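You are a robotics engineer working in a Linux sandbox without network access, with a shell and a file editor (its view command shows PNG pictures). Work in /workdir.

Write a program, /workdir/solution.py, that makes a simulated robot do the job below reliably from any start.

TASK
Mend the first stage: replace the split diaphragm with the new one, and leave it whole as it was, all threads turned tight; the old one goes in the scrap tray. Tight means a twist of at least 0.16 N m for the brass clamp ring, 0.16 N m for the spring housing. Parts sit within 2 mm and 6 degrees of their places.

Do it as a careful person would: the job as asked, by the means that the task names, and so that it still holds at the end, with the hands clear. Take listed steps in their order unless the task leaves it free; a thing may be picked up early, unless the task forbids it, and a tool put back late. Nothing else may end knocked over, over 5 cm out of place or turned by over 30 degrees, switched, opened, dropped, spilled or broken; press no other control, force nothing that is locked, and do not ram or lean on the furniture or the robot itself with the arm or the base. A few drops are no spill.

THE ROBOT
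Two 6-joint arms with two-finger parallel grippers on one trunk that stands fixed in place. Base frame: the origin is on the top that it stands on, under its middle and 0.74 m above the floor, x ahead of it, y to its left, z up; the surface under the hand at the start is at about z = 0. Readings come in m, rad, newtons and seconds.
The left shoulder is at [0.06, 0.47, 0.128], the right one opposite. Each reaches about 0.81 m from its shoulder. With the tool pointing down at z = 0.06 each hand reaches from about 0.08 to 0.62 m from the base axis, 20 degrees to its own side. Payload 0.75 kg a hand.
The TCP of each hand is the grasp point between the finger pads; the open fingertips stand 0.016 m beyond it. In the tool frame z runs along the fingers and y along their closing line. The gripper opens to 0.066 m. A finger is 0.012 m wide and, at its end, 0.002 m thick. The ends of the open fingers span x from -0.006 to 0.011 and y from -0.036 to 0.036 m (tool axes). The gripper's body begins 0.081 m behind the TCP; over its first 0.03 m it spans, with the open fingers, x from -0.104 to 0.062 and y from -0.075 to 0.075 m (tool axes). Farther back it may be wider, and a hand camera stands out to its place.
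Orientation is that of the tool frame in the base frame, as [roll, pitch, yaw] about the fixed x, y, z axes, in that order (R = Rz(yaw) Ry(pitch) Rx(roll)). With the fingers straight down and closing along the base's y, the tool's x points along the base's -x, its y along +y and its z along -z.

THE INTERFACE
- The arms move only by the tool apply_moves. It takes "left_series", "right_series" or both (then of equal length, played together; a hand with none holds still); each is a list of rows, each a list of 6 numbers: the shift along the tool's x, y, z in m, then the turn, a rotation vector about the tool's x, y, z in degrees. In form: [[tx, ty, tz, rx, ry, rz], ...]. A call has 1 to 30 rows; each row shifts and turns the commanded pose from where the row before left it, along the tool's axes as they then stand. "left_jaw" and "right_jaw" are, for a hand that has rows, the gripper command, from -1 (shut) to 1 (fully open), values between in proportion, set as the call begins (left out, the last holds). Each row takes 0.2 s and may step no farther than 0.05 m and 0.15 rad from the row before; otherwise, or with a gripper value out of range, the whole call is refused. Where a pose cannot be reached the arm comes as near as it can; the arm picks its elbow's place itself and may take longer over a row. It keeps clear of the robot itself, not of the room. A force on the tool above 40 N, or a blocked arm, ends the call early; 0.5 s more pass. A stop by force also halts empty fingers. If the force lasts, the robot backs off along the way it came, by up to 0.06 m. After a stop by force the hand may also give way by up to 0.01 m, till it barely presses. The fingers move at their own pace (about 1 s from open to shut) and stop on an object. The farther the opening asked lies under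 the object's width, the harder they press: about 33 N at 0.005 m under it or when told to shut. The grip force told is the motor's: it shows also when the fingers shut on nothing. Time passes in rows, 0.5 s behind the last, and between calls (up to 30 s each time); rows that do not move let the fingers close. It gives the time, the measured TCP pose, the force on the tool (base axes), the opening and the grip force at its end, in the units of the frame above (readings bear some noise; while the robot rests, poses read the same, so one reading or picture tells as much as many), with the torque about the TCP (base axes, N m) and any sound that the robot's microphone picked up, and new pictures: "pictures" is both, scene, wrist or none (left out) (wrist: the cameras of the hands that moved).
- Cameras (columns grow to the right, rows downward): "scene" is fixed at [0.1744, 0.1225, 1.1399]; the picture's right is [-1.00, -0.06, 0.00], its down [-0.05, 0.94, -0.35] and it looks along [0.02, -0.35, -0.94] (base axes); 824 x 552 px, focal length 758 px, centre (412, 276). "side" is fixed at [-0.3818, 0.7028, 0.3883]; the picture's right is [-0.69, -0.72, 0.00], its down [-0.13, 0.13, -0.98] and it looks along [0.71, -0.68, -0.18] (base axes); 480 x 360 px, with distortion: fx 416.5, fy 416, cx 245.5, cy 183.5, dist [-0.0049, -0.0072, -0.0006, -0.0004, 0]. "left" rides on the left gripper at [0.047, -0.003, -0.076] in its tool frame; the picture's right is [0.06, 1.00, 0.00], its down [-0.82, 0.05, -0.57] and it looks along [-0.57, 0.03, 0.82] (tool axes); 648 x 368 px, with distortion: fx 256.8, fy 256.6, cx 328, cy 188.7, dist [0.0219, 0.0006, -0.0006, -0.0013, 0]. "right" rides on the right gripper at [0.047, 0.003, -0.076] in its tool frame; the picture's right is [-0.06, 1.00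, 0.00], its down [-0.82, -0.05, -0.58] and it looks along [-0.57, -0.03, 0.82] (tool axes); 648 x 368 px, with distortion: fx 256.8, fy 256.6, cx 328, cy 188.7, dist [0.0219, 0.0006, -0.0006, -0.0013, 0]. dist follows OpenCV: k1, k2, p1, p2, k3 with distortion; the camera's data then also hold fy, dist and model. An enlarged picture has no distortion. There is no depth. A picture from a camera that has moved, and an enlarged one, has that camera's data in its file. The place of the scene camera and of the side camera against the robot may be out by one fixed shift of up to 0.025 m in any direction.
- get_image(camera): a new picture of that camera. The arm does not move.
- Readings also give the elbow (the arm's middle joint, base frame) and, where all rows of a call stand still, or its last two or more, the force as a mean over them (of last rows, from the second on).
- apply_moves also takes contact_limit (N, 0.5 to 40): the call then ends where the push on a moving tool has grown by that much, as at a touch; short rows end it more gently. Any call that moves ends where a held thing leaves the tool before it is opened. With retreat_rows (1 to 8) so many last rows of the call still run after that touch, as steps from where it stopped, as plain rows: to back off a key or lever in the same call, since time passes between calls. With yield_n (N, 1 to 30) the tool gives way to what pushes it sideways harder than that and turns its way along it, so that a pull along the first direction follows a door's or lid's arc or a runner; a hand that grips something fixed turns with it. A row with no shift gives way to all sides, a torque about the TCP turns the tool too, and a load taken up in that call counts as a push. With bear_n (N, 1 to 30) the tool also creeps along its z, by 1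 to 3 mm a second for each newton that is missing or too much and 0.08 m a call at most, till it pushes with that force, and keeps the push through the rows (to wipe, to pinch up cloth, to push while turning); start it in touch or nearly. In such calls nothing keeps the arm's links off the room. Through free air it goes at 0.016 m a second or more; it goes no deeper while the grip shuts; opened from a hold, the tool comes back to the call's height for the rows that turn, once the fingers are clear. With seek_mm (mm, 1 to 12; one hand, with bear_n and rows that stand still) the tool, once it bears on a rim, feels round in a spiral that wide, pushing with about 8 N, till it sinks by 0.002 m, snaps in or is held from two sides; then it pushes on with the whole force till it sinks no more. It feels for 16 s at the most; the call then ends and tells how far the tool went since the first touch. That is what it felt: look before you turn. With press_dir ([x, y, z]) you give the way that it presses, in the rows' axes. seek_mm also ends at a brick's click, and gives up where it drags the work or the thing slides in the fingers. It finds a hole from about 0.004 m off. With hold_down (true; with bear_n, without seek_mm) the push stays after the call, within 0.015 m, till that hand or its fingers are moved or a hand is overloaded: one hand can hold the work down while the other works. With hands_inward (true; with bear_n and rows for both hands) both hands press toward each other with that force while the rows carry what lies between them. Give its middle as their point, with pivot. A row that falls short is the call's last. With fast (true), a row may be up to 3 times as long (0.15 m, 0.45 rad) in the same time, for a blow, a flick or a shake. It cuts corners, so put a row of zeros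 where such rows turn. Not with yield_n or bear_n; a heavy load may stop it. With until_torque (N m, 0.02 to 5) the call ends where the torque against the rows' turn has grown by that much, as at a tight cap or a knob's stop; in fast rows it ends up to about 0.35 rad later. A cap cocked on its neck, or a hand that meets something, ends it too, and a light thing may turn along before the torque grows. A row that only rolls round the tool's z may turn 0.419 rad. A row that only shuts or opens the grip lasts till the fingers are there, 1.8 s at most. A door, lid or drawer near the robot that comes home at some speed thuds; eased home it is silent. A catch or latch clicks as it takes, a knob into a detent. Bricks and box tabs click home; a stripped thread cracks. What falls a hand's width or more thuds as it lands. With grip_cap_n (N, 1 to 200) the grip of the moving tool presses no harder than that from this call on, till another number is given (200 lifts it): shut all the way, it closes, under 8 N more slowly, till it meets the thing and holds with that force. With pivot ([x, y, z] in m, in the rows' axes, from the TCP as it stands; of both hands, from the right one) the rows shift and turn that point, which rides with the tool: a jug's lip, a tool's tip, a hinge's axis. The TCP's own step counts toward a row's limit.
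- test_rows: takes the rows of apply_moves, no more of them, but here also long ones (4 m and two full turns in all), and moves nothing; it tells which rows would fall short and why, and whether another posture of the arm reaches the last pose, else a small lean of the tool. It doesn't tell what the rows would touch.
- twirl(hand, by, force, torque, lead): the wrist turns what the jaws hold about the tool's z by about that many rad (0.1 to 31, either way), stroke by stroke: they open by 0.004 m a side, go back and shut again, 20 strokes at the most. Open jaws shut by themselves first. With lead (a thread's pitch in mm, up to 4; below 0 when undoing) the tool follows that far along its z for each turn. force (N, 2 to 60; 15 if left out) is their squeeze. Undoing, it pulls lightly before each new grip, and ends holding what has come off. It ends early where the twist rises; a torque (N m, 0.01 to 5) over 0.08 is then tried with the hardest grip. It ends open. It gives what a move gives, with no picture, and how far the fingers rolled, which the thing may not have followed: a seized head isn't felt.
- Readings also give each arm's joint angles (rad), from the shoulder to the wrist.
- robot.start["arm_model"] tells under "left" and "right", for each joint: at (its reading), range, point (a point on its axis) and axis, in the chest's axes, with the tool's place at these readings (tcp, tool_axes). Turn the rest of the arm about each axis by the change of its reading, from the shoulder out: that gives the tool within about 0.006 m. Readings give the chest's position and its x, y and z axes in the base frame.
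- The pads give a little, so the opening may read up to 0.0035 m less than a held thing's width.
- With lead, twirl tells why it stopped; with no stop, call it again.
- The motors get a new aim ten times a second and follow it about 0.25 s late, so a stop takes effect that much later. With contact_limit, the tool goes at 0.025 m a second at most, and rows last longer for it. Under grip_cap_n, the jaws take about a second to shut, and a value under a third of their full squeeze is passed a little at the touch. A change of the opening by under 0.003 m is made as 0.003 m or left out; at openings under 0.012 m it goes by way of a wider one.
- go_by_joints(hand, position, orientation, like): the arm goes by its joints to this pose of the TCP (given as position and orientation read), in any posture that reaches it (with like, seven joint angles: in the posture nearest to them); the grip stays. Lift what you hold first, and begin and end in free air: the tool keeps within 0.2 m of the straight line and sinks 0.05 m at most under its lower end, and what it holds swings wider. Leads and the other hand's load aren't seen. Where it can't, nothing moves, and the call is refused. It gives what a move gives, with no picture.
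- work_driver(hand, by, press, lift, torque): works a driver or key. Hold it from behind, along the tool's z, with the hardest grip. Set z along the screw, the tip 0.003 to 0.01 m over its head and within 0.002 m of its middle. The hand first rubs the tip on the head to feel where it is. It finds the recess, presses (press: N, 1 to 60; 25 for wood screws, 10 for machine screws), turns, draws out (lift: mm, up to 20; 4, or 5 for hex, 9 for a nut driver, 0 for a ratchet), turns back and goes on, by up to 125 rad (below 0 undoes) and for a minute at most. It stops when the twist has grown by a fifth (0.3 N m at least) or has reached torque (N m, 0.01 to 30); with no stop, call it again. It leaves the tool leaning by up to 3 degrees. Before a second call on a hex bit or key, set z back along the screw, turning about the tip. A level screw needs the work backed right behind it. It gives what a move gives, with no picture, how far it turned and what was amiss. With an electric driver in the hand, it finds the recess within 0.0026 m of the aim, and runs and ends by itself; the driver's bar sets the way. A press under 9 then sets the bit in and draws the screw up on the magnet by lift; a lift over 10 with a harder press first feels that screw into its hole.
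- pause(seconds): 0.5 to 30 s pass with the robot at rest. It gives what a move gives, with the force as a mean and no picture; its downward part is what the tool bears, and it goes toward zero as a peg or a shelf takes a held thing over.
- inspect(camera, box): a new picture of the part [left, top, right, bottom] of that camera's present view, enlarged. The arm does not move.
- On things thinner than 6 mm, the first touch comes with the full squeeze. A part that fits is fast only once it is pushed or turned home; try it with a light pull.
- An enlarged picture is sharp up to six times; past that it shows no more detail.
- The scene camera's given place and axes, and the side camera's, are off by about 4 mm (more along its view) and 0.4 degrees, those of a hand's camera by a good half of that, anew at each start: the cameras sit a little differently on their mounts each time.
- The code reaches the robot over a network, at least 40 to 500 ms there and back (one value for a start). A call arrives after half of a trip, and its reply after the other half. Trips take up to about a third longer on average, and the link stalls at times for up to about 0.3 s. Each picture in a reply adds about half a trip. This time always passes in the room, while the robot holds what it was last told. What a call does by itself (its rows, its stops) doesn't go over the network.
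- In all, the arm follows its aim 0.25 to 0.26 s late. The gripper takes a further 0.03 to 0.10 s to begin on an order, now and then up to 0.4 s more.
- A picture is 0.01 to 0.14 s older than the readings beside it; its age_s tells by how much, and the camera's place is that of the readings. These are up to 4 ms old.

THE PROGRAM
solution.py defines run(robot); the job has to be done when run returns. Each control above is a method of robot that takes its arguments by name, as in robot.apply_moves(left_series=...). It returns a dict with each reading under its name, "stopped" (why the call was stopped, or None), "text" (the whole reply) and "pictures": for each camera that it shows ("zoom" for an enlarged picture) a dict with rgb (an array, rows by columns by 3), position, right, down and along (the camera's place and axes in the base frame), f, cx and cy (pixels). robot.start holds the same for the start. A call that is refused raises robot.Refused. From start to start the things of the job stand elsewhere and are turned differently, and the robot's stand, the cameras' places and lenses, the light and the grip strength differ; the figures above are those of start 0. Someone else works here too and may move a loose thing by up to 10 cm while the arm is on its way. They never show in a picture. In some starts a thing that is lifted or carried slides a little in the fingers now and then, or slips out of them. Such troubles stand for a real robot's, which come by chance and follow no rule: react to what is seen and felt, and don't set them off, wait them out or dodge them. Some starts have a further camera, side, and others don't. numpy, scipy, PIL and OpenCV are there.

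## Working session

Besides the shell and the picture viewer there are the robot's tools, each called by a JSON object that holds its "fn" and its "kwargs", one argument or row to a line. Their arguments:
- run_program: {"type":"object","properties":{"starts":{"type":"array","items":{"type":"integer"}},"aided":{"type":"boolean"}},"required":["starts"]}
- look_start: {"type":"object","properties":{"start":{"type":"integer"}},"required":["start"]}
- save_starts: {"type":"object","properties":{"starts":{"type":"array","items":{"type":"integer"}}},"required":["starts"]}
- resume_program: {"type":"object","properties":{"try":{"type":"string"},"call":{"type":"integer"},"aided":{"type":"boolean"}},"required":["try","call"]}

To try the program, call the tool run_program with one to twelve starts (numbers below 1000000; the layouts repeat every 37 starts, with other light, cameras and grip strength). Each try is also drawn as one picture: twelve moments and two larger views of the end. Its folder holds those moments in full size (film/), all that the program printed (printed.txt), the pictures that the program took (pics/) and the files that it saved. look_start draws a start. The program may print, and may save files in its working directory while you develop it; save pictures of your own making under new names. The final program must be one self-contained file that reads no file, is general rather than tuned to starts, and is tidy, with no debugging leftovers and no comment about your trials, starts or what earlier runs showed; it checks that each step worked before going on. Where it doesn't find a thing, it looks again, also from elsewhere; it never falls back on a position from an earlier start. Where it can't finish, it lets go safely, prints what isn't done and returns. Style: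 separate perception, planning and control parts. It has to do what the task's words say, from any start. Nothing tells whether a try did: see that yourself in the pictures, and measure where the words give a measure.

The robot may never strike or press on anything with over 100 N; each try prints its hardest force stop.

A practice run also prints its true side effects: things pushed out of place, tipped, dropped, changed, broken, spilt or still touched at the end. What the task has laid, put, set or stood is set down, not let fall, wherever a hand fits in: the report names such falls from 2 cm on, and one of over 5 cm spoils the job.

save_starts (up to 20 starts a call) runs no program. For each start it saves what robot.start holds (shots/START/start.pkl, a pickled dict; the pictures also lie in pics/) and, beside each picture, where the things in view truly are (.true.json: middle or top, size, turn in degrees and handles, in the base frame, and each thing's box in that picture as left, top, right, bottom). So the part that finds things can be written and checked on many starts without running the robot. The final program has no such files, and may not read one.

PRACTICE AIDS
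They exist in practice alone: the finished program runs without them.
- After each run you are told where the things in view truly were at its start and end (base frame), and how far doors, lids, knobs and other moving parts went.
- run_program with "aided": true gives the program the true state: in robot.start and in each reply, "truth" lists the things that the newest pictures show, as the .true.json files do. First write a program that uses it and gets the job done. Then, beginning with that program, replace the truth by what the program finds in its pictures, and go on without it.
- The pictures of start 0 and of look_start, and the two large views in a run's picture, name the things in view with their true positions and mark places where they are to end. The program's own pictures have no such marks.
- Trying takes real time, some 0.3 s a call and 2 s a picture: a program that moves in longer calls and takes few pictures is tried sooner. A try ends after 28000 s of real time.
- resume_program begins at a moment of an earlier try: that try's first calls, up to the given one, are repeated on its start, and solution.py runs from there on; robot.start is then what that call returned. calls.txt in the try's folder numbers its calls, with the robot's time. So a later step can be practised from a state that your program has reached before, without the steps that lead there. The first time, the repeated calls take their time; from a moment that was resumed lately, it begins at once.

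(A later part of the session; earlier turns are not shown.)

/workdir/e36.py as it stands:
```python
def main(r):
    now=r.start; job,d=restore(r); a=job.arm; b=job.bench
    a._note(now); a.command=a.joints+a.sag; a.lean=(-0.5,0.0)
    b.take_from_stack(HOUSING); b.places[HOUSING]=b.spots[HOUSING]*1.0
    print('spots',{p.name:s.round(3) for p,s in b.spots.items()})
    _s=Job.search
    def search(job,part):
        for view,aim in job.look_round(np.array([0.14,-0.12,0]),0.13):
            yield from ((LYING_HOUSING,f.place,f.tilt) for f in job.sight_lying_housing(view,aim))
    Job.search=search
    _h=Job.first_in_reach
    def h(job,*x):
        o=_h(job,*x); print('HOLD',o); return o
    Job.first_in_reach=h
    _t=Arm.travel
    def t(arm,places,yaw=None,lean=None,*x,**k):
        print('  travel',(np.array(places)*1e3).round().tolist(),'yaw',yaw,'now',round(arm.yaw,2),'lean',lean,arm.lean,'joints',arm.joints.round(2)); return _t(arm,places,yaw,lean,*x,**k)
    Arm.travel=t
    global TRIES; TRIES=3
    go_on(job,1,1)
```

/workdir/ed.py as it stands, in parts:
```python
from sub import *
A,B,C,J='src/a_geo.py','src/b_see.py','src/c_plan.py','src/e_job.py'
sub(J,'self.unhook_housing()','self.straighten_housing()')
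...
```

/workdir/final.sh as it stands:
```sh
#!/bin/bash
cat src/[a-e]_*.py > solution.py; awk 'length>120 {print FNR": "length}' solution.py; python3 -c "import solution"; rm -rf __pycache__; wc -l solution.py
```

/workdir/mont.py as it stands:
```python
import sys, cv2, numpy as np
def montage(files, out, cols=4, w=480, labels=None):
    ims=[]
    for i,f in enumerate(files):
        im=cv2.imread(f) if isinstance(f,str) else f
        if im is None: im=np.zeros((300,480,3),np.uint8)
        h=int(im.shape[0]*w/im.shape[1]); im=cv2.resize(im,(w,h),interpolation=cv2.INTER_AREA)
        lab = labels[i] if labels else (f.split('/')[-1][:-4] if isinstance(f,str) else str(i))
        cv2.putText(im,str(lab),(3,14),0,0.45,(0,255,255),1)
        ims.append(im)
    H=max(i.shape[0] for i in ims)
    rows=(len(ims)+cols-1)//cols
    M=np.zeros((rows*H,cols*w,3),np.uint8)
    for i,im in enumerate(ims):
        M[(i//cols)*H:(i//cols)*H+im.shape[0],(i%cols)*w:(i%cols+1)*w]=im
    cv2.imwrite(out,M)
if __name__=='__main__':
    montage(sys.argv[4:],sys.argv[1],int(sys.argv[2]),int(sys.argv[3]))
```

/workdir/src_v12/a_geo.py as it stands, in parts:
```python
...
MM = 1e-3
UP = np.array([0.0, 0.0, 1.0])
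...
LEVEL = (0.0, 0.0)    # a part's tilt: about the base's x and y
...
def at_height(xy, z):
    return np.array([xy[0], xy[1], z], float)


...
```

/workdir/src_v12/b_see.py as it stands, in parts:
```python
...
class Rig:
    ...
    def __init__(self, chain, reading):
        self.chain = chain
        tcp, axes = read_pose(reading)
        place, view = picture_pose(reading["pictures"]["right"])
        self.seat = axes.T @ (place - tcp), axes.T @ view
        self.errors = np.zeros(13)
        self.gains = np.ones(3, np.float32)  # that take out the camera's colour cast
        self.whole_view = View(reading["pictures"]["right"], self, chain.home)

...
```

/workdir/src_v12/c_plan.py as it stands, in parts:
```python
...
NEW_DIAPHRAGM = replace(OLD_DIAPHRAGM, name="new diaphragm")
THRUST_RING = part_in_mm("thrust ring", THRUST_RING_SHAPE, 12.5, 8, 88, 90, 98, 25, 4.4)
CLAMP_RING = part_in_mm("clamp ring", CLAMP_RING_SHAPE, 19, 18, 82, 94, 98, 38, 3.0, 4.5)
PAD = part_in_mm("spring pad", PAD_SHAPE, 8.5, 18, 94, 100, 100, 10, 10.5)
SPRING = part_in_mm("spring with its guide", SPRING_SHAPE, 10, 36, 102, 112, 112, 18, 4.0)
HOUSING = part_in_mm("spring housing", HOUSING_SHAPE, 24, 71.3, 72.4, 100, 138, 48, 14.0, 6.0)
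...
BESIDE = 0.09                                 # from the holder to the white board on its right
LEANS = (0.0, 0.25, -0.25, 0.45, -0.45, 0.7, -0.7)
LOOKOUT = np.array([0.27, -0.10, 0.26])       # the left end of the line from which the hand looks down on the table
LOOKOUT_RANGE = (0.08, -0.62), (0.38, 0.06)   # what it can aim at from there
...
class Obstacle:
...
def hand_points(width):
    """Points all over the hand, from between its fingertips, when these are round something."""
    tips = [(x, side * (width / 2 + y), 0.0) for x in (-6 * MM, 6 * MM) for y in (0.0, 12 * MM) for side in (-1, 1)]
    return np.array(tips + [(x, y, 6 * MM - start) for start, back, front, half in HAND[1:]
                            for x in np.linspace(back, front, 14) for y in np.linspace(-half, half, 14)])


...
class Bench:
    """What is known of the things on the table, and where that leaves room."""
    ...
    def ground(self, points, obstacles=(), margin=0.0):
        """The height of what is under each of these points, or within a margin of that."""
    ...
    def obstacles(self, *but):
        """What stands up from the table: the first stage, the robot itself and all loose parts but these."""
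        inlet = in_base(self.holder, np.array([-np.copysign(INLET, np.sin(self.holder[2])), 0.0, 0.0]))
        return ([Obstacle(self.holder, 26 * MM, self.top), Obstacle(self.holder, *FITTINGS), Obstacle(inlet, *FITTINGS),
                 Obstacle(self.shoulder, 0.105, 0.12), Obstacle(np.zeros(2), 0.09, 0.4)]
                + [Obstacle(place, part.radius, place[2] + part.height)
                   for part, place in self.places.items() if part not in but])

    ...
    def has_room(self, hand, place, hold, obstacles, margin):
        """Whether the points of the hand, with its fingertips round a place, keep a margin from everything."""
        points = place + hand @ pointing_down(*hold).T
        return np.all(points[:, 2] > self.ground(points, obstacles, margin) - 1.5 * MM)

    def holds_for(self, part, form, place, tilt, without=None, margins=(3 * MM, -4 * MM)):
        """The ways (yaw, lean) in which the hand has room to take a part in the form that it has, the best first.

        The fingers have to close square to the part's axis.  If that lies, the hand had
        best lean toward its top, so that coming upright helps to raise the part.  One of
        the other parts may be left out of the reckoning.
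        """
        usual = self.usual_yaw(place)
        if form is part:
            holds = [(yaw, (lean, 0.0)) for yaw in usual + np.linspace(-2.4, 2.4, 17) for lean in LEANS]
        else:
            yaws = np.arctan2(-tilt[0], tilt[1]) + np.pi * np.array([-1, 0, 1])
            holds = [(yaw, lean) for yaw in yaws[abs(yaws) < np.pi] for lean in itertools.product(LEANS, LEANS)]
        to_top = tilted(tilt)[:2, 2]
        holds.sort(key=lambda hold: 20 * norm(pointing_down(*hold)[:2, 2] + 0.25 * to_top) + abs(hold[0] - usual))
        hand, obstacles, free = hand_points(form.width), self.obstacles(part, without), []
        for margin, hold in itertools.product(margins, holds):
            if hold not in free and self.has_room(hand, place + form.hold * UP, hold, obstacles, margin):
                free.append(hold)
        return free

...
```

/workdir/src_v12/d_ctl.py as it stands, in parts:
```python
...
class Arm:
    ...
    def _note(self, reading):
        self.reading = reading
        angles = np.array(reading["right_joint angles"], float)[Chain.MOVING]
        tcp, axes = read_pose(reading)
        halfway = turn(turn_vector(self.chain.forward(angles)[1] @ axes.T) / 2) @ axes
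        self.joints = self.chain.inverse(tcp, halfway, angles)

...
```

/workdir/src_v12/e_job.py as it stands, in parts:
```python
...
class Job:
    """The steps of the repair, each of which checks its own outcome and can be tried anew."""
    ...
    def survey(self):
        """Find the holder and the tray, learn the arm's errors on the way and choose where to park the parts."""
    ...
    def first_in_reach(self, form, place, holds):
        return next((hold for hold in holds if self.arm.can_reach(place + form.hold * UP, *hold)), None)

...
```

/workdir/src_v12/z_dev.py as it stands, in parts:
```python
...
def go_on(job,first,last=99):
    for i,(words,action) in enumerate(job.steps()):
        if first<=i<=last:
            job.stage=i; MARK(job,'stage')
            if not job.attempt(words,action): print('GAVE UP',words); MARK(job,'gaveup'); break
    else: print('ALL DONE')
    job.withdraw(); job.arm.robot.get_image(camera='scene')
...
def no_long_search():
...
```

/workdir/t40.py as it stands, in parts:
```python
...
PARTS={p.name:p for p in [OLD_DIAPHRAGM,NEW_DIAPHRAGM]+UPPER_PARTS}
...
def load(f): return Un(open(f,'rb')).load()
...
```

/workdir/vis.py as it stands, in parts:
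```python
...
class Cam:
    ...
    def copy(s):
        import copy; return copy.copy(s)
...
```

```bash
cd /workdir && python3 - <<'E'
import cv2
a=cv2.imread('runs/065_start1010/pics/000_side.png'); b=cv2.imread('runs/065_start1010/film/08_960s.png'); c=cv2.imread('runs/065_start1010/pics/333_zoom.png'); d=cv2.imread('runs/065_start1010/pics/317_zoom.png')
from mont import montage
montage([a,b,c,d],'pics/foot.png',2,800)
E
cat runs/065_start1010/pics/000_side.json; cat runs/065_start1010/pics/000_scene.json
```

```text
{"position": [-0.4312, 0.6234, 0.5568], "right": [-0.8193, -0.5733, 0.0], "down": [-0.1858, 0.2656, -0.946], "along": [0.5424, -0.7751, -0.3241], "f": 483.8, "cx": 245.5, "cy": 183.5, "fy": 483.3, "dist": [-0.0049, -0.0072, -0.0006, -0.0004, 0], "model": "radial", "age_s": 0.123}{"position": [0.1694, 0.0463, 1.1684], "right": [-0.9987, -0.0514, 0.0], "down": [-0.0488, 0.9495, -0.3099], "along": [0.0159, -0.3095, -0.9508], "f": 758.3, "cx": 412.0, "cy": 276.0, "age_s": 0.106}
```

View /workdir/pics/foot.png

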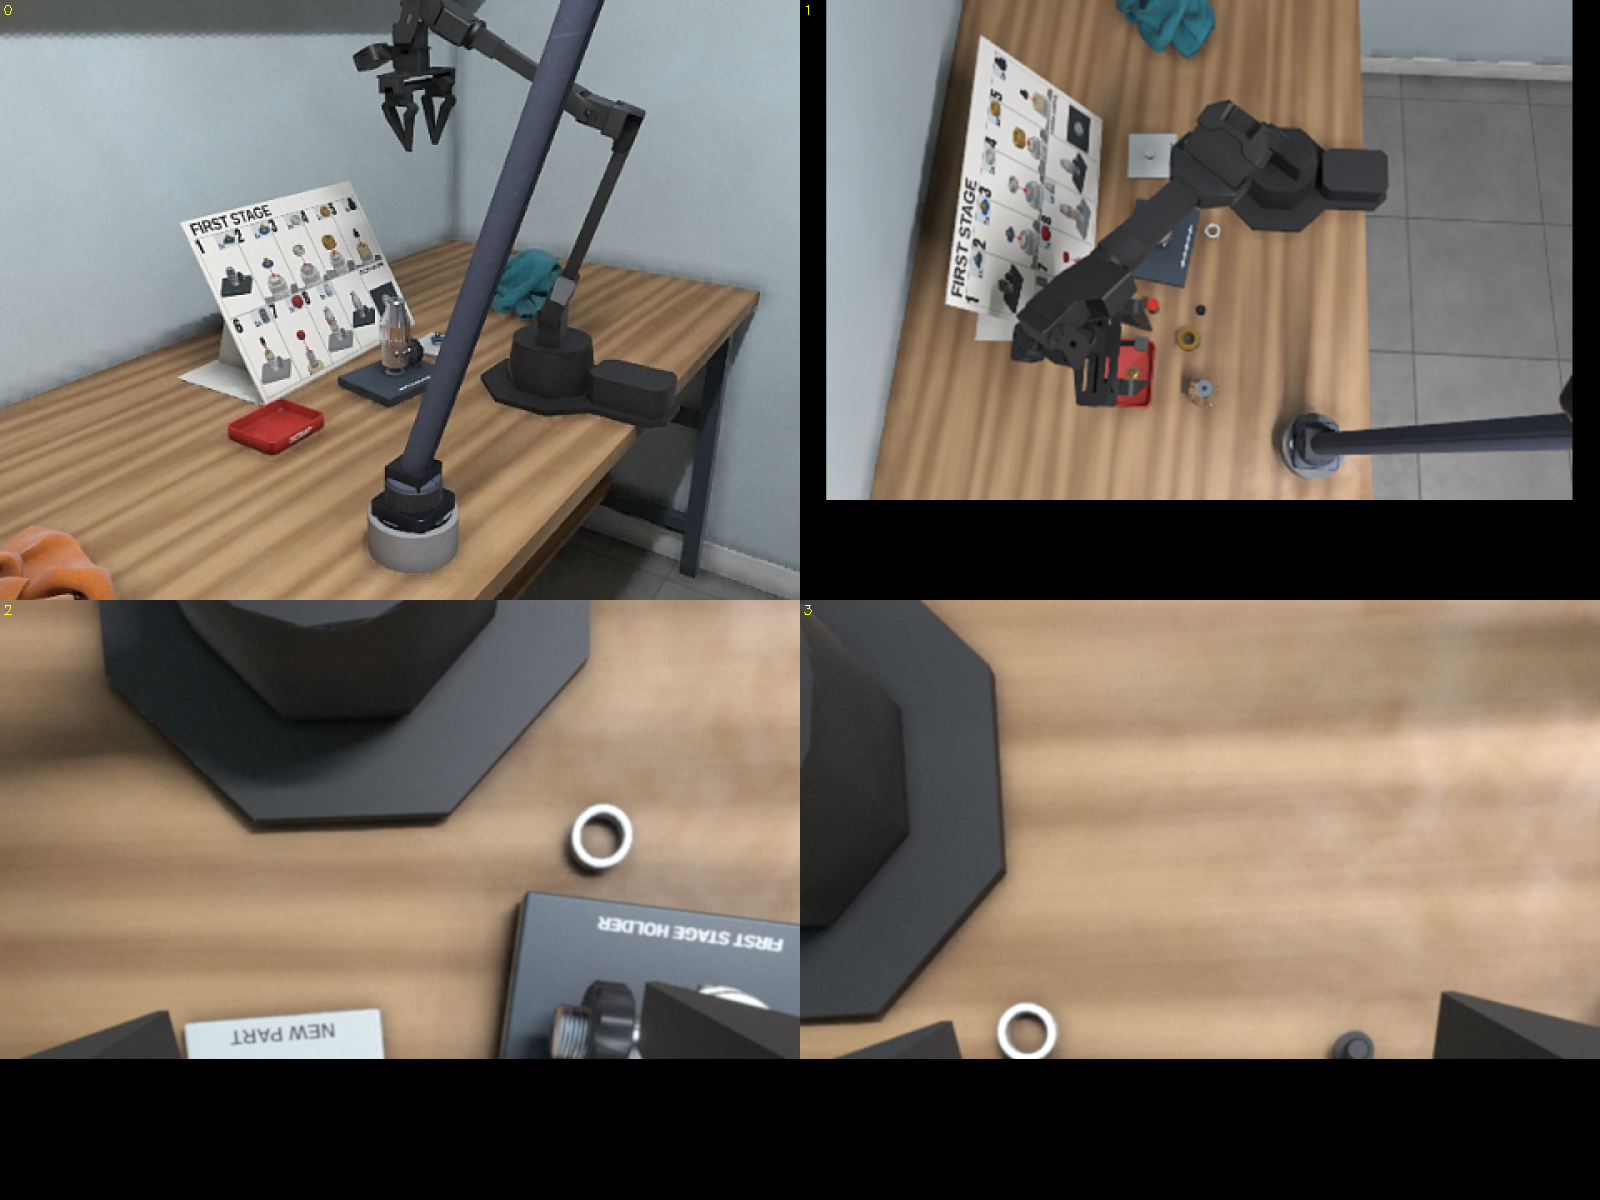

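```bash
cd /workdir && cat > t51.py <<'E'
exec(open('t40.py').read().split("if __name__")[0])
from multiprocessing import Pool
d=load(sorted(glob.glob('runs/064_start403/state_*.pkl'))[9])
b=Bench(d['bench']['shoulder']); vars(b).update(d['bench'])
o=Bench.obstacles
def ob(s,*but):
    L=o(s,*but); L[3:4]=[Obstacle(s.shoulder,0.115,0.015),Obstacle(s.shoulder,0.072,0.085),Obstacle(s.shoulder,0.045,0.3)]; return L
def row(a):
    dx,mode,x,part=a; part=PARTS[part]
    off=np.array([dx,0]); Bench.obstacles=ob if mode else o
    b.holder=np.r_[np.array([0.265,-0.334])+off,np.radians(81)]; b.stack=[NEW_DIAPHRAGM]; b.places={}
    s=''
    for y in np.arange(-0.40,-0.225,0.01):
        pl=at_height([x,y]+off,0)
        if b.ground(at_height([x,y]+off,0)[None],[Obstacle(b.shoulder+off,0.11,0.01)],part.radius)[0]>0: s+='  .'; continue
        s+='%3d'%len(b.holds_for(part,part,pl,LEVEL))
    return '%.2f '%x+s
if __name__=='__main__':
  with Pool() as P:
    for part in('thrust ring',):
      for dx in (0,-0.015):
        print(part,dx)
        xs=np.arange(0.1,0.205,0.01)
        A=P.map(row,[(dx,0,x,part) for x in xs]); B=P.map(row,[(dx,1,x,part) for x in xs])
        for p,q in zip(A,B): print(p,' | ',q)
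E
nproc; time python3 t51.py
```

```text
2
thrust ring 0
0.10   .  .  .  .  .  2  3  7  9 12 20 50 65 72 84 95 98105  |  0.10   .  .  .  .  .  6 13 24 42 55 77 87 91 97102104107107
0.11   .  .  .  .  .  1  4  7 10 15 20 48 62 71 84 90 95102  |  0.11   .  .  .  .  . 10 17 27 47 61 76 83 88 91 97 99103104
0.12   .  .  .  .  1  2  5  7 11 15 31 47 61 76 83 88 97102  |  0.12   .  .  .  .  4  9 18 31 43 63 72 78 85 91 94 95102102
0.13   .  .  .  .  1  3  5  8 12 17 41 54 61 75 84 85 92100  |  0.13   .  .  .  .  6 14 21 32 47 62 68 74 81 87 92 93 96 99
0.14   .  .  .  0  1  3  4  9 11 17 41 50 62 73 82 85 88 92  |  0.14   .  .  .  2  6 12 24 34 49 58 64 70 75 82 88 90 89 91
0.15   .  .  0  0  1  2  5  8 14 26 45 49 61 71 76 82 86 91  |  0.15   .  .  0  1  6 16 25 35 48 51 61 60 69 78 81 85 87 90
0.16   .  0  0  0  0  1  1  2 12 26 32 44 53 65 68 80 87 88  |  0.16   .  0  0  0  2  8 14 28 31 42 45 55 60 69 73 82 86 88
0.17   0  0  0  0  0  0  0  1 14 20 25 31 41 49 56 66 77 84  |  0.17   0  0  0  0  0  5 15 18 25 27 33 36 45 52 60 67 76 84
0.18   0  0  0  0  0  0  0  9 14 15 22 26 35 44 49 57 65 73  |  0.18   0  0  0  0  1  8 12 17 19 21 27 30 37 47 50 56 64 73
0.19   .  .  .  .  .  0  3  5  8 11 18 25 29 39 41 49 58 66  |  0.19   .  .  .  .  .  4  7 11 13 17 22 27 31 39 41 48 58 66
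0.20   .  .  .  .  .  .  .  .  .  .  . 15 19 21 34 42 53 58  |  0.20   .  .  .  .  .  .  .  .  .  .  . 15 19 21 33 42 53 58
thrust ring -0.015
0.10   .  .  .  .  .  2  2  6  8 12 17 36 56 70 86 92 96 99  |  0.10   .  .  .  .  .  6 12 20 36 50 77 85 90 92101103107103
0.11   .  .  .  .  .  2  3  6  9 12 20 37 60 67 82 91 95102  |  0.11   .  .  .  .  .  6 13 22 37 50 75 82 87 90 98101103104
0.12   .  .  .  .  0  2  3  7 10 15 19 47 61 68 76 88 92100  |  0.12   .  .  .  .  1 10 14 25 39 54 71 81 87 89 90 96 99102
0.13   .  .  .  .  1  1  5  7  9 14 19 46 57 72 78 83 89 95  |  0.13   .  .  .  .  4  8 15 29 40 57 69 76 81 86 89 91 93 96
0.14   .  .  .  0  1  2  6  7 11 16 30 46 60 69 80 83 91 92  |  0.14   .  .  .  0  4  8 18 29 38 57 63 69 75 80 88 89 94 92
0.15   .  .  0  0  1  3  4  6 11 15 38 46 54 67 77 82 88 91  |  0.15   .  .  0  0  4 10 19 28 39 53 59 60 67 77 83 87 90 90
0.16   .  0  0  0  0  0  0  2  5 17 26 38 54 63 73 79 82 90  |  0.16   .  0  0  0  1  5 12 19 34 39 43 50 62 70 79 83 83 89
0.17   0  0  0  0  0  0  0  0  2 17 24 28 36 46 58 65 80 83  |  0.17   0  0  0  0  0  1  5 18 23 29 31 37 42 49 63 68 79 82
0.18   0  0  0  0  0  0  0  1  6 14 19 24 32 43 48 58 64 74  |  0.18   0  0  0  0  0  0  6 15 16 21 24 28 35 45 51 59 63 74
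0.19   .  .  .  .  .  0  0  3  7 11 15 22 30 38 43 48 57 63  |  0.19   .  .  .  .  .  1  7  9 14 16 21 26 31 39 43 48 56 63
0.20   .  .  .  .  .  .  .  .  .  .  . 14 18 20 31 43 52 59  |  0.20   .  .  .  .  .  .  .  .  .  .  . 15 18 20 31 42 52 59
real	0m30.321s
user	0m54.109s
sys	0m0.124s
```

{"fn": "save_starts", "kwargs": {
  "starts": [1010]
}}

```text
shots/1010: start.pkl, pics/000_scene.true.json, pics/000_right.true.json, pics/000_left.true.json, pics/000_side.true.json
```

```bash
cd /workdir && cat > t52.py <<'E'
exec(open('t51.py').read().split("def row")[0])
Bench.obstacles=ob
def best(a):
    dx,x,y=a; part=THRUST_RING; off=np.array([dx,0])
    b.holder=np.r_[np.array([0.265,-0.334])+off,np.radians(81)]; b.stack=[NEW_DIAPHRAGM]; b.places={}
    pl=at_height([x,y]+off,0); hand=hand_points(part.width); obs=b.obstacles(part); out=[]
    holds=[(yaw,(lean,0.0)) for yaw in np.arange(-3.1,3.1,0.1) for lean in np.arange(-0.9,0.91,0.1)]
    for m in (-4,0,3,6,10):
        holds=[h for h in holds if b.has_room(hand,pl+part.hold*UP,h,obs,m*MM)]
        out.append((m,len(holds),[(round(float(h[0]),1),round(float(h[1][0]),1)) for h in holds[::max(1,len(holds)//6)]][:7]))
    return a,out
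if __name__=='__main__':
  with Pool() as P:
    for a,out in P.map(best,[(0,0.174,-0.362),(-0.015,0.174,-0.362),(0,0.17,-0.38),(-0.015,0.16,-0.37)]):
        print(a)
        for x in out: print('  ',x)
E
time python3 t52.py
```

```text
(0, 0.174, -0.362)
   (-4, 14, [(-0.8, -0.2), (-0.6, -0.2), (-0.5, -0.1), (0.5, -0.1), (0.6, -0.1), (0.7, -0.1), (0.8, -0.1)])
   (0, 5, [(-0.7, -0.2), (-0.6, -0.2), (0.5, -0.1), (0.6, -0.1), (0.7, -0.1)])
   (3, 5, [(-0.7, -0.2), (-0.6, -0.2), (0.5, -0.1), (0.6, -0.1), (0.7, -0.1)])
   (6, 1, [(0.6, -0.1)])
   (10, 0, [])
(-0.015, 0.174, -0.362)
   (-4, 4, [(-0.8, -0.2), (-0.7, -0.2), (0.7, -0.1), (0.8, -0.1)])
   (0, 0, [])
   (3, 0, [])
   (6, 0, [])
   (10, 0, [])
(0, 0.17, -0.38)
   (-4, 0, [])
   (0, 0, [])
   (3, 0, [])
   (6, 0, [])
   (10, 0, [])
(-0.015, 0.16, -0.37)
   (-4, 0, [])
   (0, 0, [])
   (3, 0, [])
   (6, 0, [])
   (10, 0, [])
real	0m1.770s
user	0m2.780s
sys	0m0.147s
```

```bash
cd /workdir && python3 - <<'E'
from sub import *
import re
p='src/c_plan.py'; s=open(p).read()
s=s.replace("LEANS = (0.0, 0.25, -0.25, 0.45, -0.45, 0.7, -0.7)\n","FOOT = (0.115, 0.015), (0.072, 0.085), (0.045, 0.3)  # radius and height of the arm's plate, turret and first link\nLEANS = (0.0, 0.12, -0.12, 0.25, -0.25, 0.45, -0.45, 0.7, -0.7)\n")
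s=s.replace("""                 Obstacle(self.shoulder, 0.105, 0.12), Obstacle(np.zeros(2), 0.09, 0.4)]
""","""                 Obstacle(np.zeros(2), 0.09, 0.4)] + [Obstacle(self.shoulder, *size) for size in FOOT]
""")
s=s.replace("np.linspace(-2.4, 2.4, 17)","np.arange(-12, 13) * 0.2")
open(p,'w').write(s)
import pickle,zlib,base64
st=pickle.load(open('shots/1010/start.pkl','rb'))
st['pictures']={'right':{k:v for k,v in st['pictures']['right'].items() if k!='rgb'}}
st.pop('truth',None)
open('e37.py','w').write('START=%r\n'%base64.b64encode(zlib.compress(pickle.dumps(st))).decode()+'''
def main(r):
    no_long_search()
    now=r.start; s=pickle.loads(zlib.decompress(base64.b64decode(START))); s['pictures']['right']['rgb']=np.zeros((368,648,3),np.uint8)
    r.start=s; job=Job(r); r.job=job; a,b=job.arm,job.bench; a._note(now); a.command=a.joints.copy(); job.stage=0
    job.survey(); off=b.holder[:2]-[0.265,-0.334]; print('OFF',off)
    b.stack=[NEW_DIAPHRAGM]
    b.places={PAD:at_height([0.188,-0.216]+off,0),SPRING:at_height([0.268,-0.216]+off,0),CLAMP_RING:at_height([0.206,-0.164]+off,0),HOUSING:at_height([0.175,-0.077]+off,0)}
    for p,v in b.places.items(): b.spots[p]=v
    for x,y in ((0.174,-0.362),(0.15,-0.36),(0.13,-0.35),(0.15,-0.34),(0.18,-0.34),(0.11,-0.33),(0.13,-0.32),(0.1,-0.3)):
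        pl=at_height([x,y]+off,0); hs=b.holds_for(THRUST_RING,THRUST_RING,pl,LEVEL); h=job.first_in_reach(THRUST_RING,pl,hs[:25])
        print('MAP',x,y,len(hs),h and (hs.index(h),round(float(h[0]),2),h[1]))
    b.places[THRUST_RING]=at_height([0.17,-0.27]+off,0)
    go_on(job,8,8)
''')
E
diff src/c_plan.py src_v12/c_plan.py; ./mk.sh e37.py
```

```text
61,62c61
< FOOT = (0.115, 0.015), (0.072, 0.085), (0.045, 0.3)  # radius and height of the arm's plate, turret and first link
< LEANS = (0.0, 0.12, -0.12, 0.25, -0.25, 0.45, -0.45, 0.7, -0.7)
---
> LEANS = (0.0, 0.25, -0.25, 0.45, -0.45, 0.7, -0.7)
177c176
<                  Obstacle(np.zeros(2), 0.09, 0.4)] + [Obstacle(self.shoulder, *size) for size in FOOT]
---
>                  Obstacle(self.shoulder, 0.105, 0.12), Obstacle(np.zeros(2), 0.09, 0.4)]
206c205
<             holds = [(yaw, (lean, 0.0)) for yaw in usual + np.arange(-12, 13) * 0.2 for lean in LEANS]
---
>             holds = [(yaw, (lean, 0.0)) for yaw in usual + np.linspace(-2.4, 2.4, 17) for lean in LEANS]
```

{"fn": "resume_program", "kwargs": {
  "try": "065_start1010",
  "call": 269,
  "aided": true
}}

```text
start 1010: the program ran to its end; ended at 505 s after 100 calls; force stops 0; side effects: none; picture: runs/067_start1010/film.png
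truly, at the start (base frame, m): first stage body middle [0.265, -0.334, 0.045], turned -99.0 degrees; new diaphragm middle [0.295, -0.504, 0.023], turned -87.0 degrees; spring housing middle [0.265, -0.334, 0.108], turned -99.0 degrees; reducer scrap top [0.304, -0.104, 0.004], turned -90.0 degrees; orange towel middle [0.248, 0.31, 0.019], its own corners [[0.218, 0.262, 0.003], [0.162, 0.346, 0.003], [0.197, 0.359, 0.04], [0.371, 0.225, 0.003]], 36% lying open; first stage leaflet middle [0.479, -0.359, 0.133], turned -88.0 degrees; new part board middle [0.291, -0.504, 0.009], turned -87.0 degrees
truly, at the end (base frame, m): first stage body middle [0.265, -0.334, 0.045], turned -99.0 degrees; new diaphragm middle [0.265, -0.334, 0.091], turned 34.0 degrees; white thrust ring middle [0.265, -0.334, 0.092], turned -99.0 degrees; black spring pad middle [0.188, -0.216, 0.009], turned -68.0 degrees; main spring middle [0.268, -0.216, 0.014], turned -41.0 degrees; red spring guide middle [0.268, -0.216, 0.03], turned -41.0 degrees; brass clamp ring middle [0.206, -0.164, 0.009], turned -159.0 degrees; spring housing middle [0.175, -0.077, 0.036], turned -13.0 degrees; split diaphragm middle [0.295, -0.102, 0.01], turned -41.0 degrees; reducer scrap top [0.306, -0.102, 0.004], turned -90.0 degrees; first stage leaflet middle [0.479, -0.359, 0.133], turned -88.0 degrees; new part board middle [0.291, -0.504, 0.009], turned -87.0 degrees; scrap tray middle [0.306, -0.102, 0.011], turned -90.0 degrees; orange towel middle [0.248, 0.31, 0.019], its own corners [[0.218, 0.262, 0.003], [0.162, 0.346, 0.003], [0.197, 0.359, 0.04], [0.371, 0.225, 0.003]], 36% lying open
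```

```bash
cd /workdir; grep -vE "^  #.*(standing|calibrate|outline)" runs/067_start1010/out.txt | cut -c1-200 | sed -n 8,75p
```

```text
OFF [ 0.002 -0.004]
MAP 0.174 -0.362 3 (0, 0.73, (-0.12, 0.0))
MAP 0.15 -0.36 6 (0, 1.45, (0.45, 0.0))
MAP 0.13 -0.35 15 (0, 1.21, (0.25, 0.0))
MAP 0.15 -0.34 46 (6, -1.26, (-0.25, 0.0))
MAP 0.18 -0.34 21 (0, 0.4, (-0.12, 0.0))
MAP 0.11 -0.33 34 (0, 1.21, (0.0, 0.0))
MAP 0.13 -0.32 88 (0, 1.11, (0.0, 0.0))
MAP 0.1 -0.3 143 (0, 1.32, (0.0, 0.0))
== mark 33 stage stage 8
#35 hover.go_over.travel t=423 tips=[ 174.6 -271.7   19.9] tilt=[-0.  -0.4] j6=-0.01 F=[1, 0, 5] Tz=0.0 w=66.0 
  #36 fit locate.locate.sight thrust ring d=[-8.3  7.1  0. ] at [ 163.5 -267.3    0. ] tilt=[0.  0.2] share=0.02 | white [174, -362, 0] y-66 t0 ; first [265, -334, 0] y-99 t0
#37 look_round.go_over.travel t=425 tips=[ 175.6 -272.3  163.3] tilt=[ 0.6 -0. ] j6=-0.04 F=[1, 1, -6] Tz=0.0 w=66.0 
#38 look_round.go_over.travel t=428 tips=[ 266.  -104.7  242.3] tilt=[-0.4 -2.4] j6=1.05 F=[-6, -10, -6] Tz=0.0 w=66.0 
#40 look_round.go_over.travel t=431 tips=[ 264.  -274.6  246.1] tilt=[ 0.1 24.6] j6=0.62 F=[8, 6, 3] Tz=-0.12 w=66.0 
  #42 fit locate.search.sight thrust ring d=[ 1.  -0.4 -0.2] at [ 174.7 -364.9   -0.2] tilt=[ 0.3 -0.2] share=0.62 | white [174, -362, 0] y-66 t0 ; first [265, -334, 0] y-99 t0
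  #43 fit locate.search.sight thrust ring d=[-0.4  3.3  0.2] at [ 265.3 -243.1    0.2] tilt=[-0. -0.] share=0.09 | first [265, -334, 0] y-99 t0
  #44 fit locate.search.sight thrust ring d=[ 1.3  1.4 -0. ] at [ 223.1 -203.1   -0. ] tilt=[0.  0.1] share=0.05 | first [265, -334, 0] y-99 t0
#46 hover.go_over.travel t=438 tips=[ 178.8 -360.8   20.9] tilt=[ 4.7 -5. ] j6=-0.02 F=[-2, 0, 6] Tz=0.02 w=66.0 
  #47 fit locate.locate.sight thrust ring d=[-0.1  0.1  0.3] at [ 174.6 -364.8    0.1] tilt=[0.1 0. ] share=0.78 | white [174, -362, 0] y-66 t0 ; first [265, -334, 0] y-99 t0
#48 pick.grip.travel t=440 tips=[ 178.7 -361.7   12.7] tilt=[ 4.9 -5.4] j6=-0.01 F=[1, -1, 6] Tz=0.0 w=39.0 
#49 grip.approach.step t=441 tips=[ 176.7 -363.2   10. ] tilt=[ 4.9 -5.4] j6=-0.01 F=[0, -1, 6] Tz=-0.02 w=39.0 
#50 grip.approach.step t=442 tips=[ 177.9 -362.1    5.8] tilt=[ 4.9 -5.4] j6=-0.01 F=[0, -2, 6] Tz=0.04 w=39.0 
#51 grip.shut.set_jaws t=444 tips=[ 177.8 -362.2    5.6] tilt=[ 4.9 -5.4] j6=-0.02 F=[0, 0, 9] Tz=0.06 w=24.4 
#52 fetch.pick.lift t=445 p=[ 176.6 -364.    15. ] tilt=[ 5.3 -5.8] j6=-0.02 F=[0, 2, -8] Tz=0.0 w=24.4 
#53 park_at_a_slant.rise.relax t=446 p=[ 177.4 -364.    14.8] tilt=[ 5.6 -5.7] j6=-0.04 F=[-3, 0, 5] Tz=0.04 w=24.4 
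#54 park_at_a_slant.rise.lift t=449 p=[ 174.5 -364.7  124.7] tilt=[ 5.7 -5.9] j6=-0.03 F=[2, 2, -6] Tz=0.02 w=24.4 
#57 park_at_a_slant.go_over.travel t=452 p=[ 158.4 -282.1    4.1] tilt=[ 3.6 -5.1] j6=0.49 F=[0, 0, 5] Tz=-0.01 w=24.4 
#58 park_at_a_slant.press.step t=453 p=[ 159.2 -281.8    0.6] tilt=[ 3.5 -5. ] j6=0.49 F=[-3, -1, 5] Tz=-0.07 w=24.4 
#59 park_at_a_slant.press.step t=454 p=[ 160.5 -279.6   -0. ] tilt=[ 4.  -5.3] j6=0.49 F=[-4, -6, 18] Tz=0.02 w=24.4 
#60 park_at_a_slant.let_go.relax t=455 p=[ 161.1 -278.8    0.7] tilt=[ 4.  -5.4] j6=0.49 F=[-2, -3, 0] Tz=0.02 w=24.4 
#61 park_at_a_slant.let_go.set_jaws t=456 p=[ 161.8 -278.4    1.1] tilt=[ 4.1 -5.5] j6=0.49 F=[-2, -4, -2] Tz=-0.03 w=38.5 
#62 park_at_a_slant.let_go.lift t=458 tips=[ 166.7 -273.3   24.8] tilt=[ 4.3 -5.7] j6=0.48 F=[2, 1, -8] Tz=0.06 w=38.5 
#63 park_at_a_slant.let_go.set_jaws t=459 tips=[ 166.7 -272.1   25.4] tilt=[ 4.5 -5.5] j6=0.47 F=[0, 0, -6] Tz=0.01 w=65.5 
Trying to fit the thrust ring: it first had to be stood where the upright hand can take it.
== mark 63 trouble stage 8
#64 recover.recover.relax t=460 tips=[ 167.  -272.    25.6] tilt=[ 4.5 -5.6] j6=0.48 F=[0, 0, 2] Tz=-0.05 w=65.5 
#65 recover.rise.relax t=461 tips=[ 167.1 -272.    25.6] tilt=[ 4.5 -5.6] j6=0.48 F=[0, -2, 1] Tz=-0.03 w=65.5 
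#66 recover.rise.lift t=464 tips=[ 166.  -271.7  130.9] tilt=[ 4.6 -5.4] j6=0.44 F=[1, 1, -6] Tz=0.02 w=65.5 
#68 hover.go_over.travel t=465 tips=[ 165.3 -271.8  162.2] tilt=[ 4.7 -5.3] j6=0.43 F=[0, 1, -6] Tz=-0.05 w=65.5 
#69 hover.go_over.travel t=468 tips=[ 162.6 -274.9   20.7] tilt=[-0.7  0.3] j6=-0.02 F=[0, 1, 6] Tz=-0.01 w=65.5 
  #70 fit locate.locate.sight thrust ring d=[1.1 1.6 0.3] at [ 161.1 -278.4    0.3] tilt=[0.1 0.1] share=0.73 | white [159, -276, 0] y-69 t0 ; first [265, -334, 0] y-99 t0
#71 pick.grip.travel t=470 tips=[ 162.7 -274.8   12.1] tilt=[-0.2  0.1] j6=-0.02 F=[0, 2, 6] Tz=-0.02 w=38.5 
#72 grip.approach.step t=471 tips=[ 162.8 -275.6    9.5] tilt=[-0.1  0.1] j6=-0.02 F=[-1, 1, 4] Tz=-0.04 w=38.5 
#73 grip.approach.step t=472 tips=[ 162.9 -275.4    7.2] tilt=[-0.2  0.1] j6=-0.02 F=[0, 0, 6] Tz=-0.06 w=38.5 
#74 grip.approach.step t=474 tips=[ 163.  -275.1    4.8] tilt=[-0.1  0.1] j6=-0.02 F=[1, 1, 5] Tz=0.0 w=38.5 
#75 grip.shut.set_jaws t=475 tips=[ 162.9 -275.5    4.4] tilt=[-0.2  0.1] j6=-0.02 F=[0, 0, 9] Tz=-0.03 w=24.8 
#76 fetch.pick.lift t=477 p=[ 161.9 -277.    12.5] tilt=[ 0.2 -0.1] j6=-0.02 F=[0, 0, -7] Tz=0.02 w=24.8 
#77 lower_in.go_over.travel t=478 p=[ 161.9 -278.8  115.5] tilt=[ 0.  -0.3] j6=-0.01 F=[1, 0, -5] Tz=0.03 w=24.8 
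#78 lower_in.go_over.travel t=481 p=[ 269.4 -335.9  119.6] tilt=[0.2 0.8] j6=-0.03 F=[-6, -3, -1] Tz=-0.03 w=24.8 
  #79 holder [ 266.5 -338.5] 4.544 n=70
  #80 fit lower_in.sight_in_hand.fit_best thrust ring d=[ 0.3  0.2 -0.6] at [ 269.8 -335.5  120.7] tilt=[0.4 0.6] share=0.72 | white [268, -330, 120] y-99 t0 ; first [265, -334, 0] y-99 t0
#81 sink.approach.step t=484 p=[ 265.1 -338.5  101.4] tilt=[0.5 0.5] j6=-0.04 F=[2, 3, 4] Tz=0.0 w=24.8 
#82 sink.approach.step t=486 p=[ 265.4 -339.    97.9] tilt=[0.6 0.2] j6=-0.04 F=[0, 1, 5] Tz=-0.01 w=24.8 
#83 sink.approach.step t=487 p=[ 267.  -338.2   95.6] tilt=[0.7 0.1] j6=-0.04 F=[0, 2, 5] Tz=0.0 w=24.8 
#84 sink.approach.step t=488 p=[ 267.  -338.8   92.8] tilt=[0.7 0.1] j6=-0.05 F=[0, 0, 4] Tz=0.03 w=24.8 
#85 sink.approach.step t=489 p=[ 265.6 -338.2   92. ] tilt=[0.7 0.3] j6=-0.04 F=[1, -1, 3] Tz=0.08 w=24.8 
#86 sink.approach.step t=490 p=[ 265.9 -339.    91.5] tilt=[0.7 0.3] j6=-0.05 F=[-1, 0, 4] Tz=0.02 w=24.8 
#87 sink.approach.step t=491 p=[ 266.  -338.9   91.2] tilt=[0.7 0.2] j6=-0.05 F=[-1, 0, 4] Tz=0.03 w=24.8 
#88 sink.press.step t=492 p=[ 266.7 -338.6   89.9] tilt=[0.8 0.1] j6=-0.05 F=[0, 0, 5] Tz=0.06 w=24.8 
#89 sink.press.step t=494 p=[ 266.  -338.9   88. ] tilt=[0.8 0.1] j6=-0.05 F=[0, 0, 13] Tz=-0.02 w=24.8 
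#90 sink.press.step t=495 p=[ 266.1 -338.8   87.9] tilt=[0.8 0.1] j6=-0.05 F=[-3, -1, 16] Tz=0.02 w=24.8 
#91 put_on.ease_over.step t=496 p=[ 266.2 -338.7   87.8] tilt=[0.8 0.1] j6=-0.05 F=[-3, -2, 16] Tz=0.01 w=24.8 
#92 put_on.let_go.relax t=497 p=[ 266.2 -338.7   87.9] tilt=[0.8 0. ] j6=-0.05 F=[-1, 1, -4] Tz=-0.07 w=24.8 
#93 put_on.let_go.set_jaws t=498 p=[ 266.3 -338.6   88.1] tilt=[ 0.9 -0. ] j6=-0.05 F=[-2, 0, -3] Tz=-0.06 w=38.9 
#94 put_on.let_go.lift t=499 tips=[ 269.4 -336.8  109.3] tilt=[ 0.9 -0.3] j6=-0.04 F=[1, 1, -6] Tz=-0.06 w=38.9 
#95 put_on.let_go.set_jaws t=501 tips=[ 270.5 -337.4  110.4] tilt=[ 1.1 -0.4] j6=-0.05 F=[1, 2, -5] Tz=0.05 w=65.8 
  #96 holder [ 266.6 -338.5] 4.543 n=91
```

```bash
cd /workdir && ./final.sh && cp solution.py final_v13.py && cp -r src src_v13 && grep -nE "pickle|open\(|truth|imwrite|STATE|START" solution.py; diff final_v12.py final_v13.py
```

```text
1765 solution.py
692c692,693
< LEANS = (0.0, 0.25, -0.25, 0.45, -0.45, 0.7, -0.7)
---
> FOOT = (0.115, 0.015), (0.072, 0.085), (0.045, 0.3)  # radius and height of the arm's plate, turret and first link
> LEANS = (0.0, 0.12, -0.12, 0.25, -0.25, 0.45, -0.45, 0.7, -0.7)
807c808
<                  Obstacle(self.shoulder, 0.105, 0.12), Obstacle(np.zeros(2), 0.09, 0.4)]
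---
>                  Obstacle(np.zeros(2), 0.09, 0.4)] + [Obstacle(self.shoulder, *size) for size in FOOT]
836c837
<             holds = [(yaw, (lean, 0.0)) for yaw in usual + np.linspace(-2.4, 2.4, 17) for lean in LEANS]
---
>             holds = [(yaw, (lean, 0.0)) for yaw in usual + np.arange(-12, 13) * 0.2 for lean in LEANS]
```

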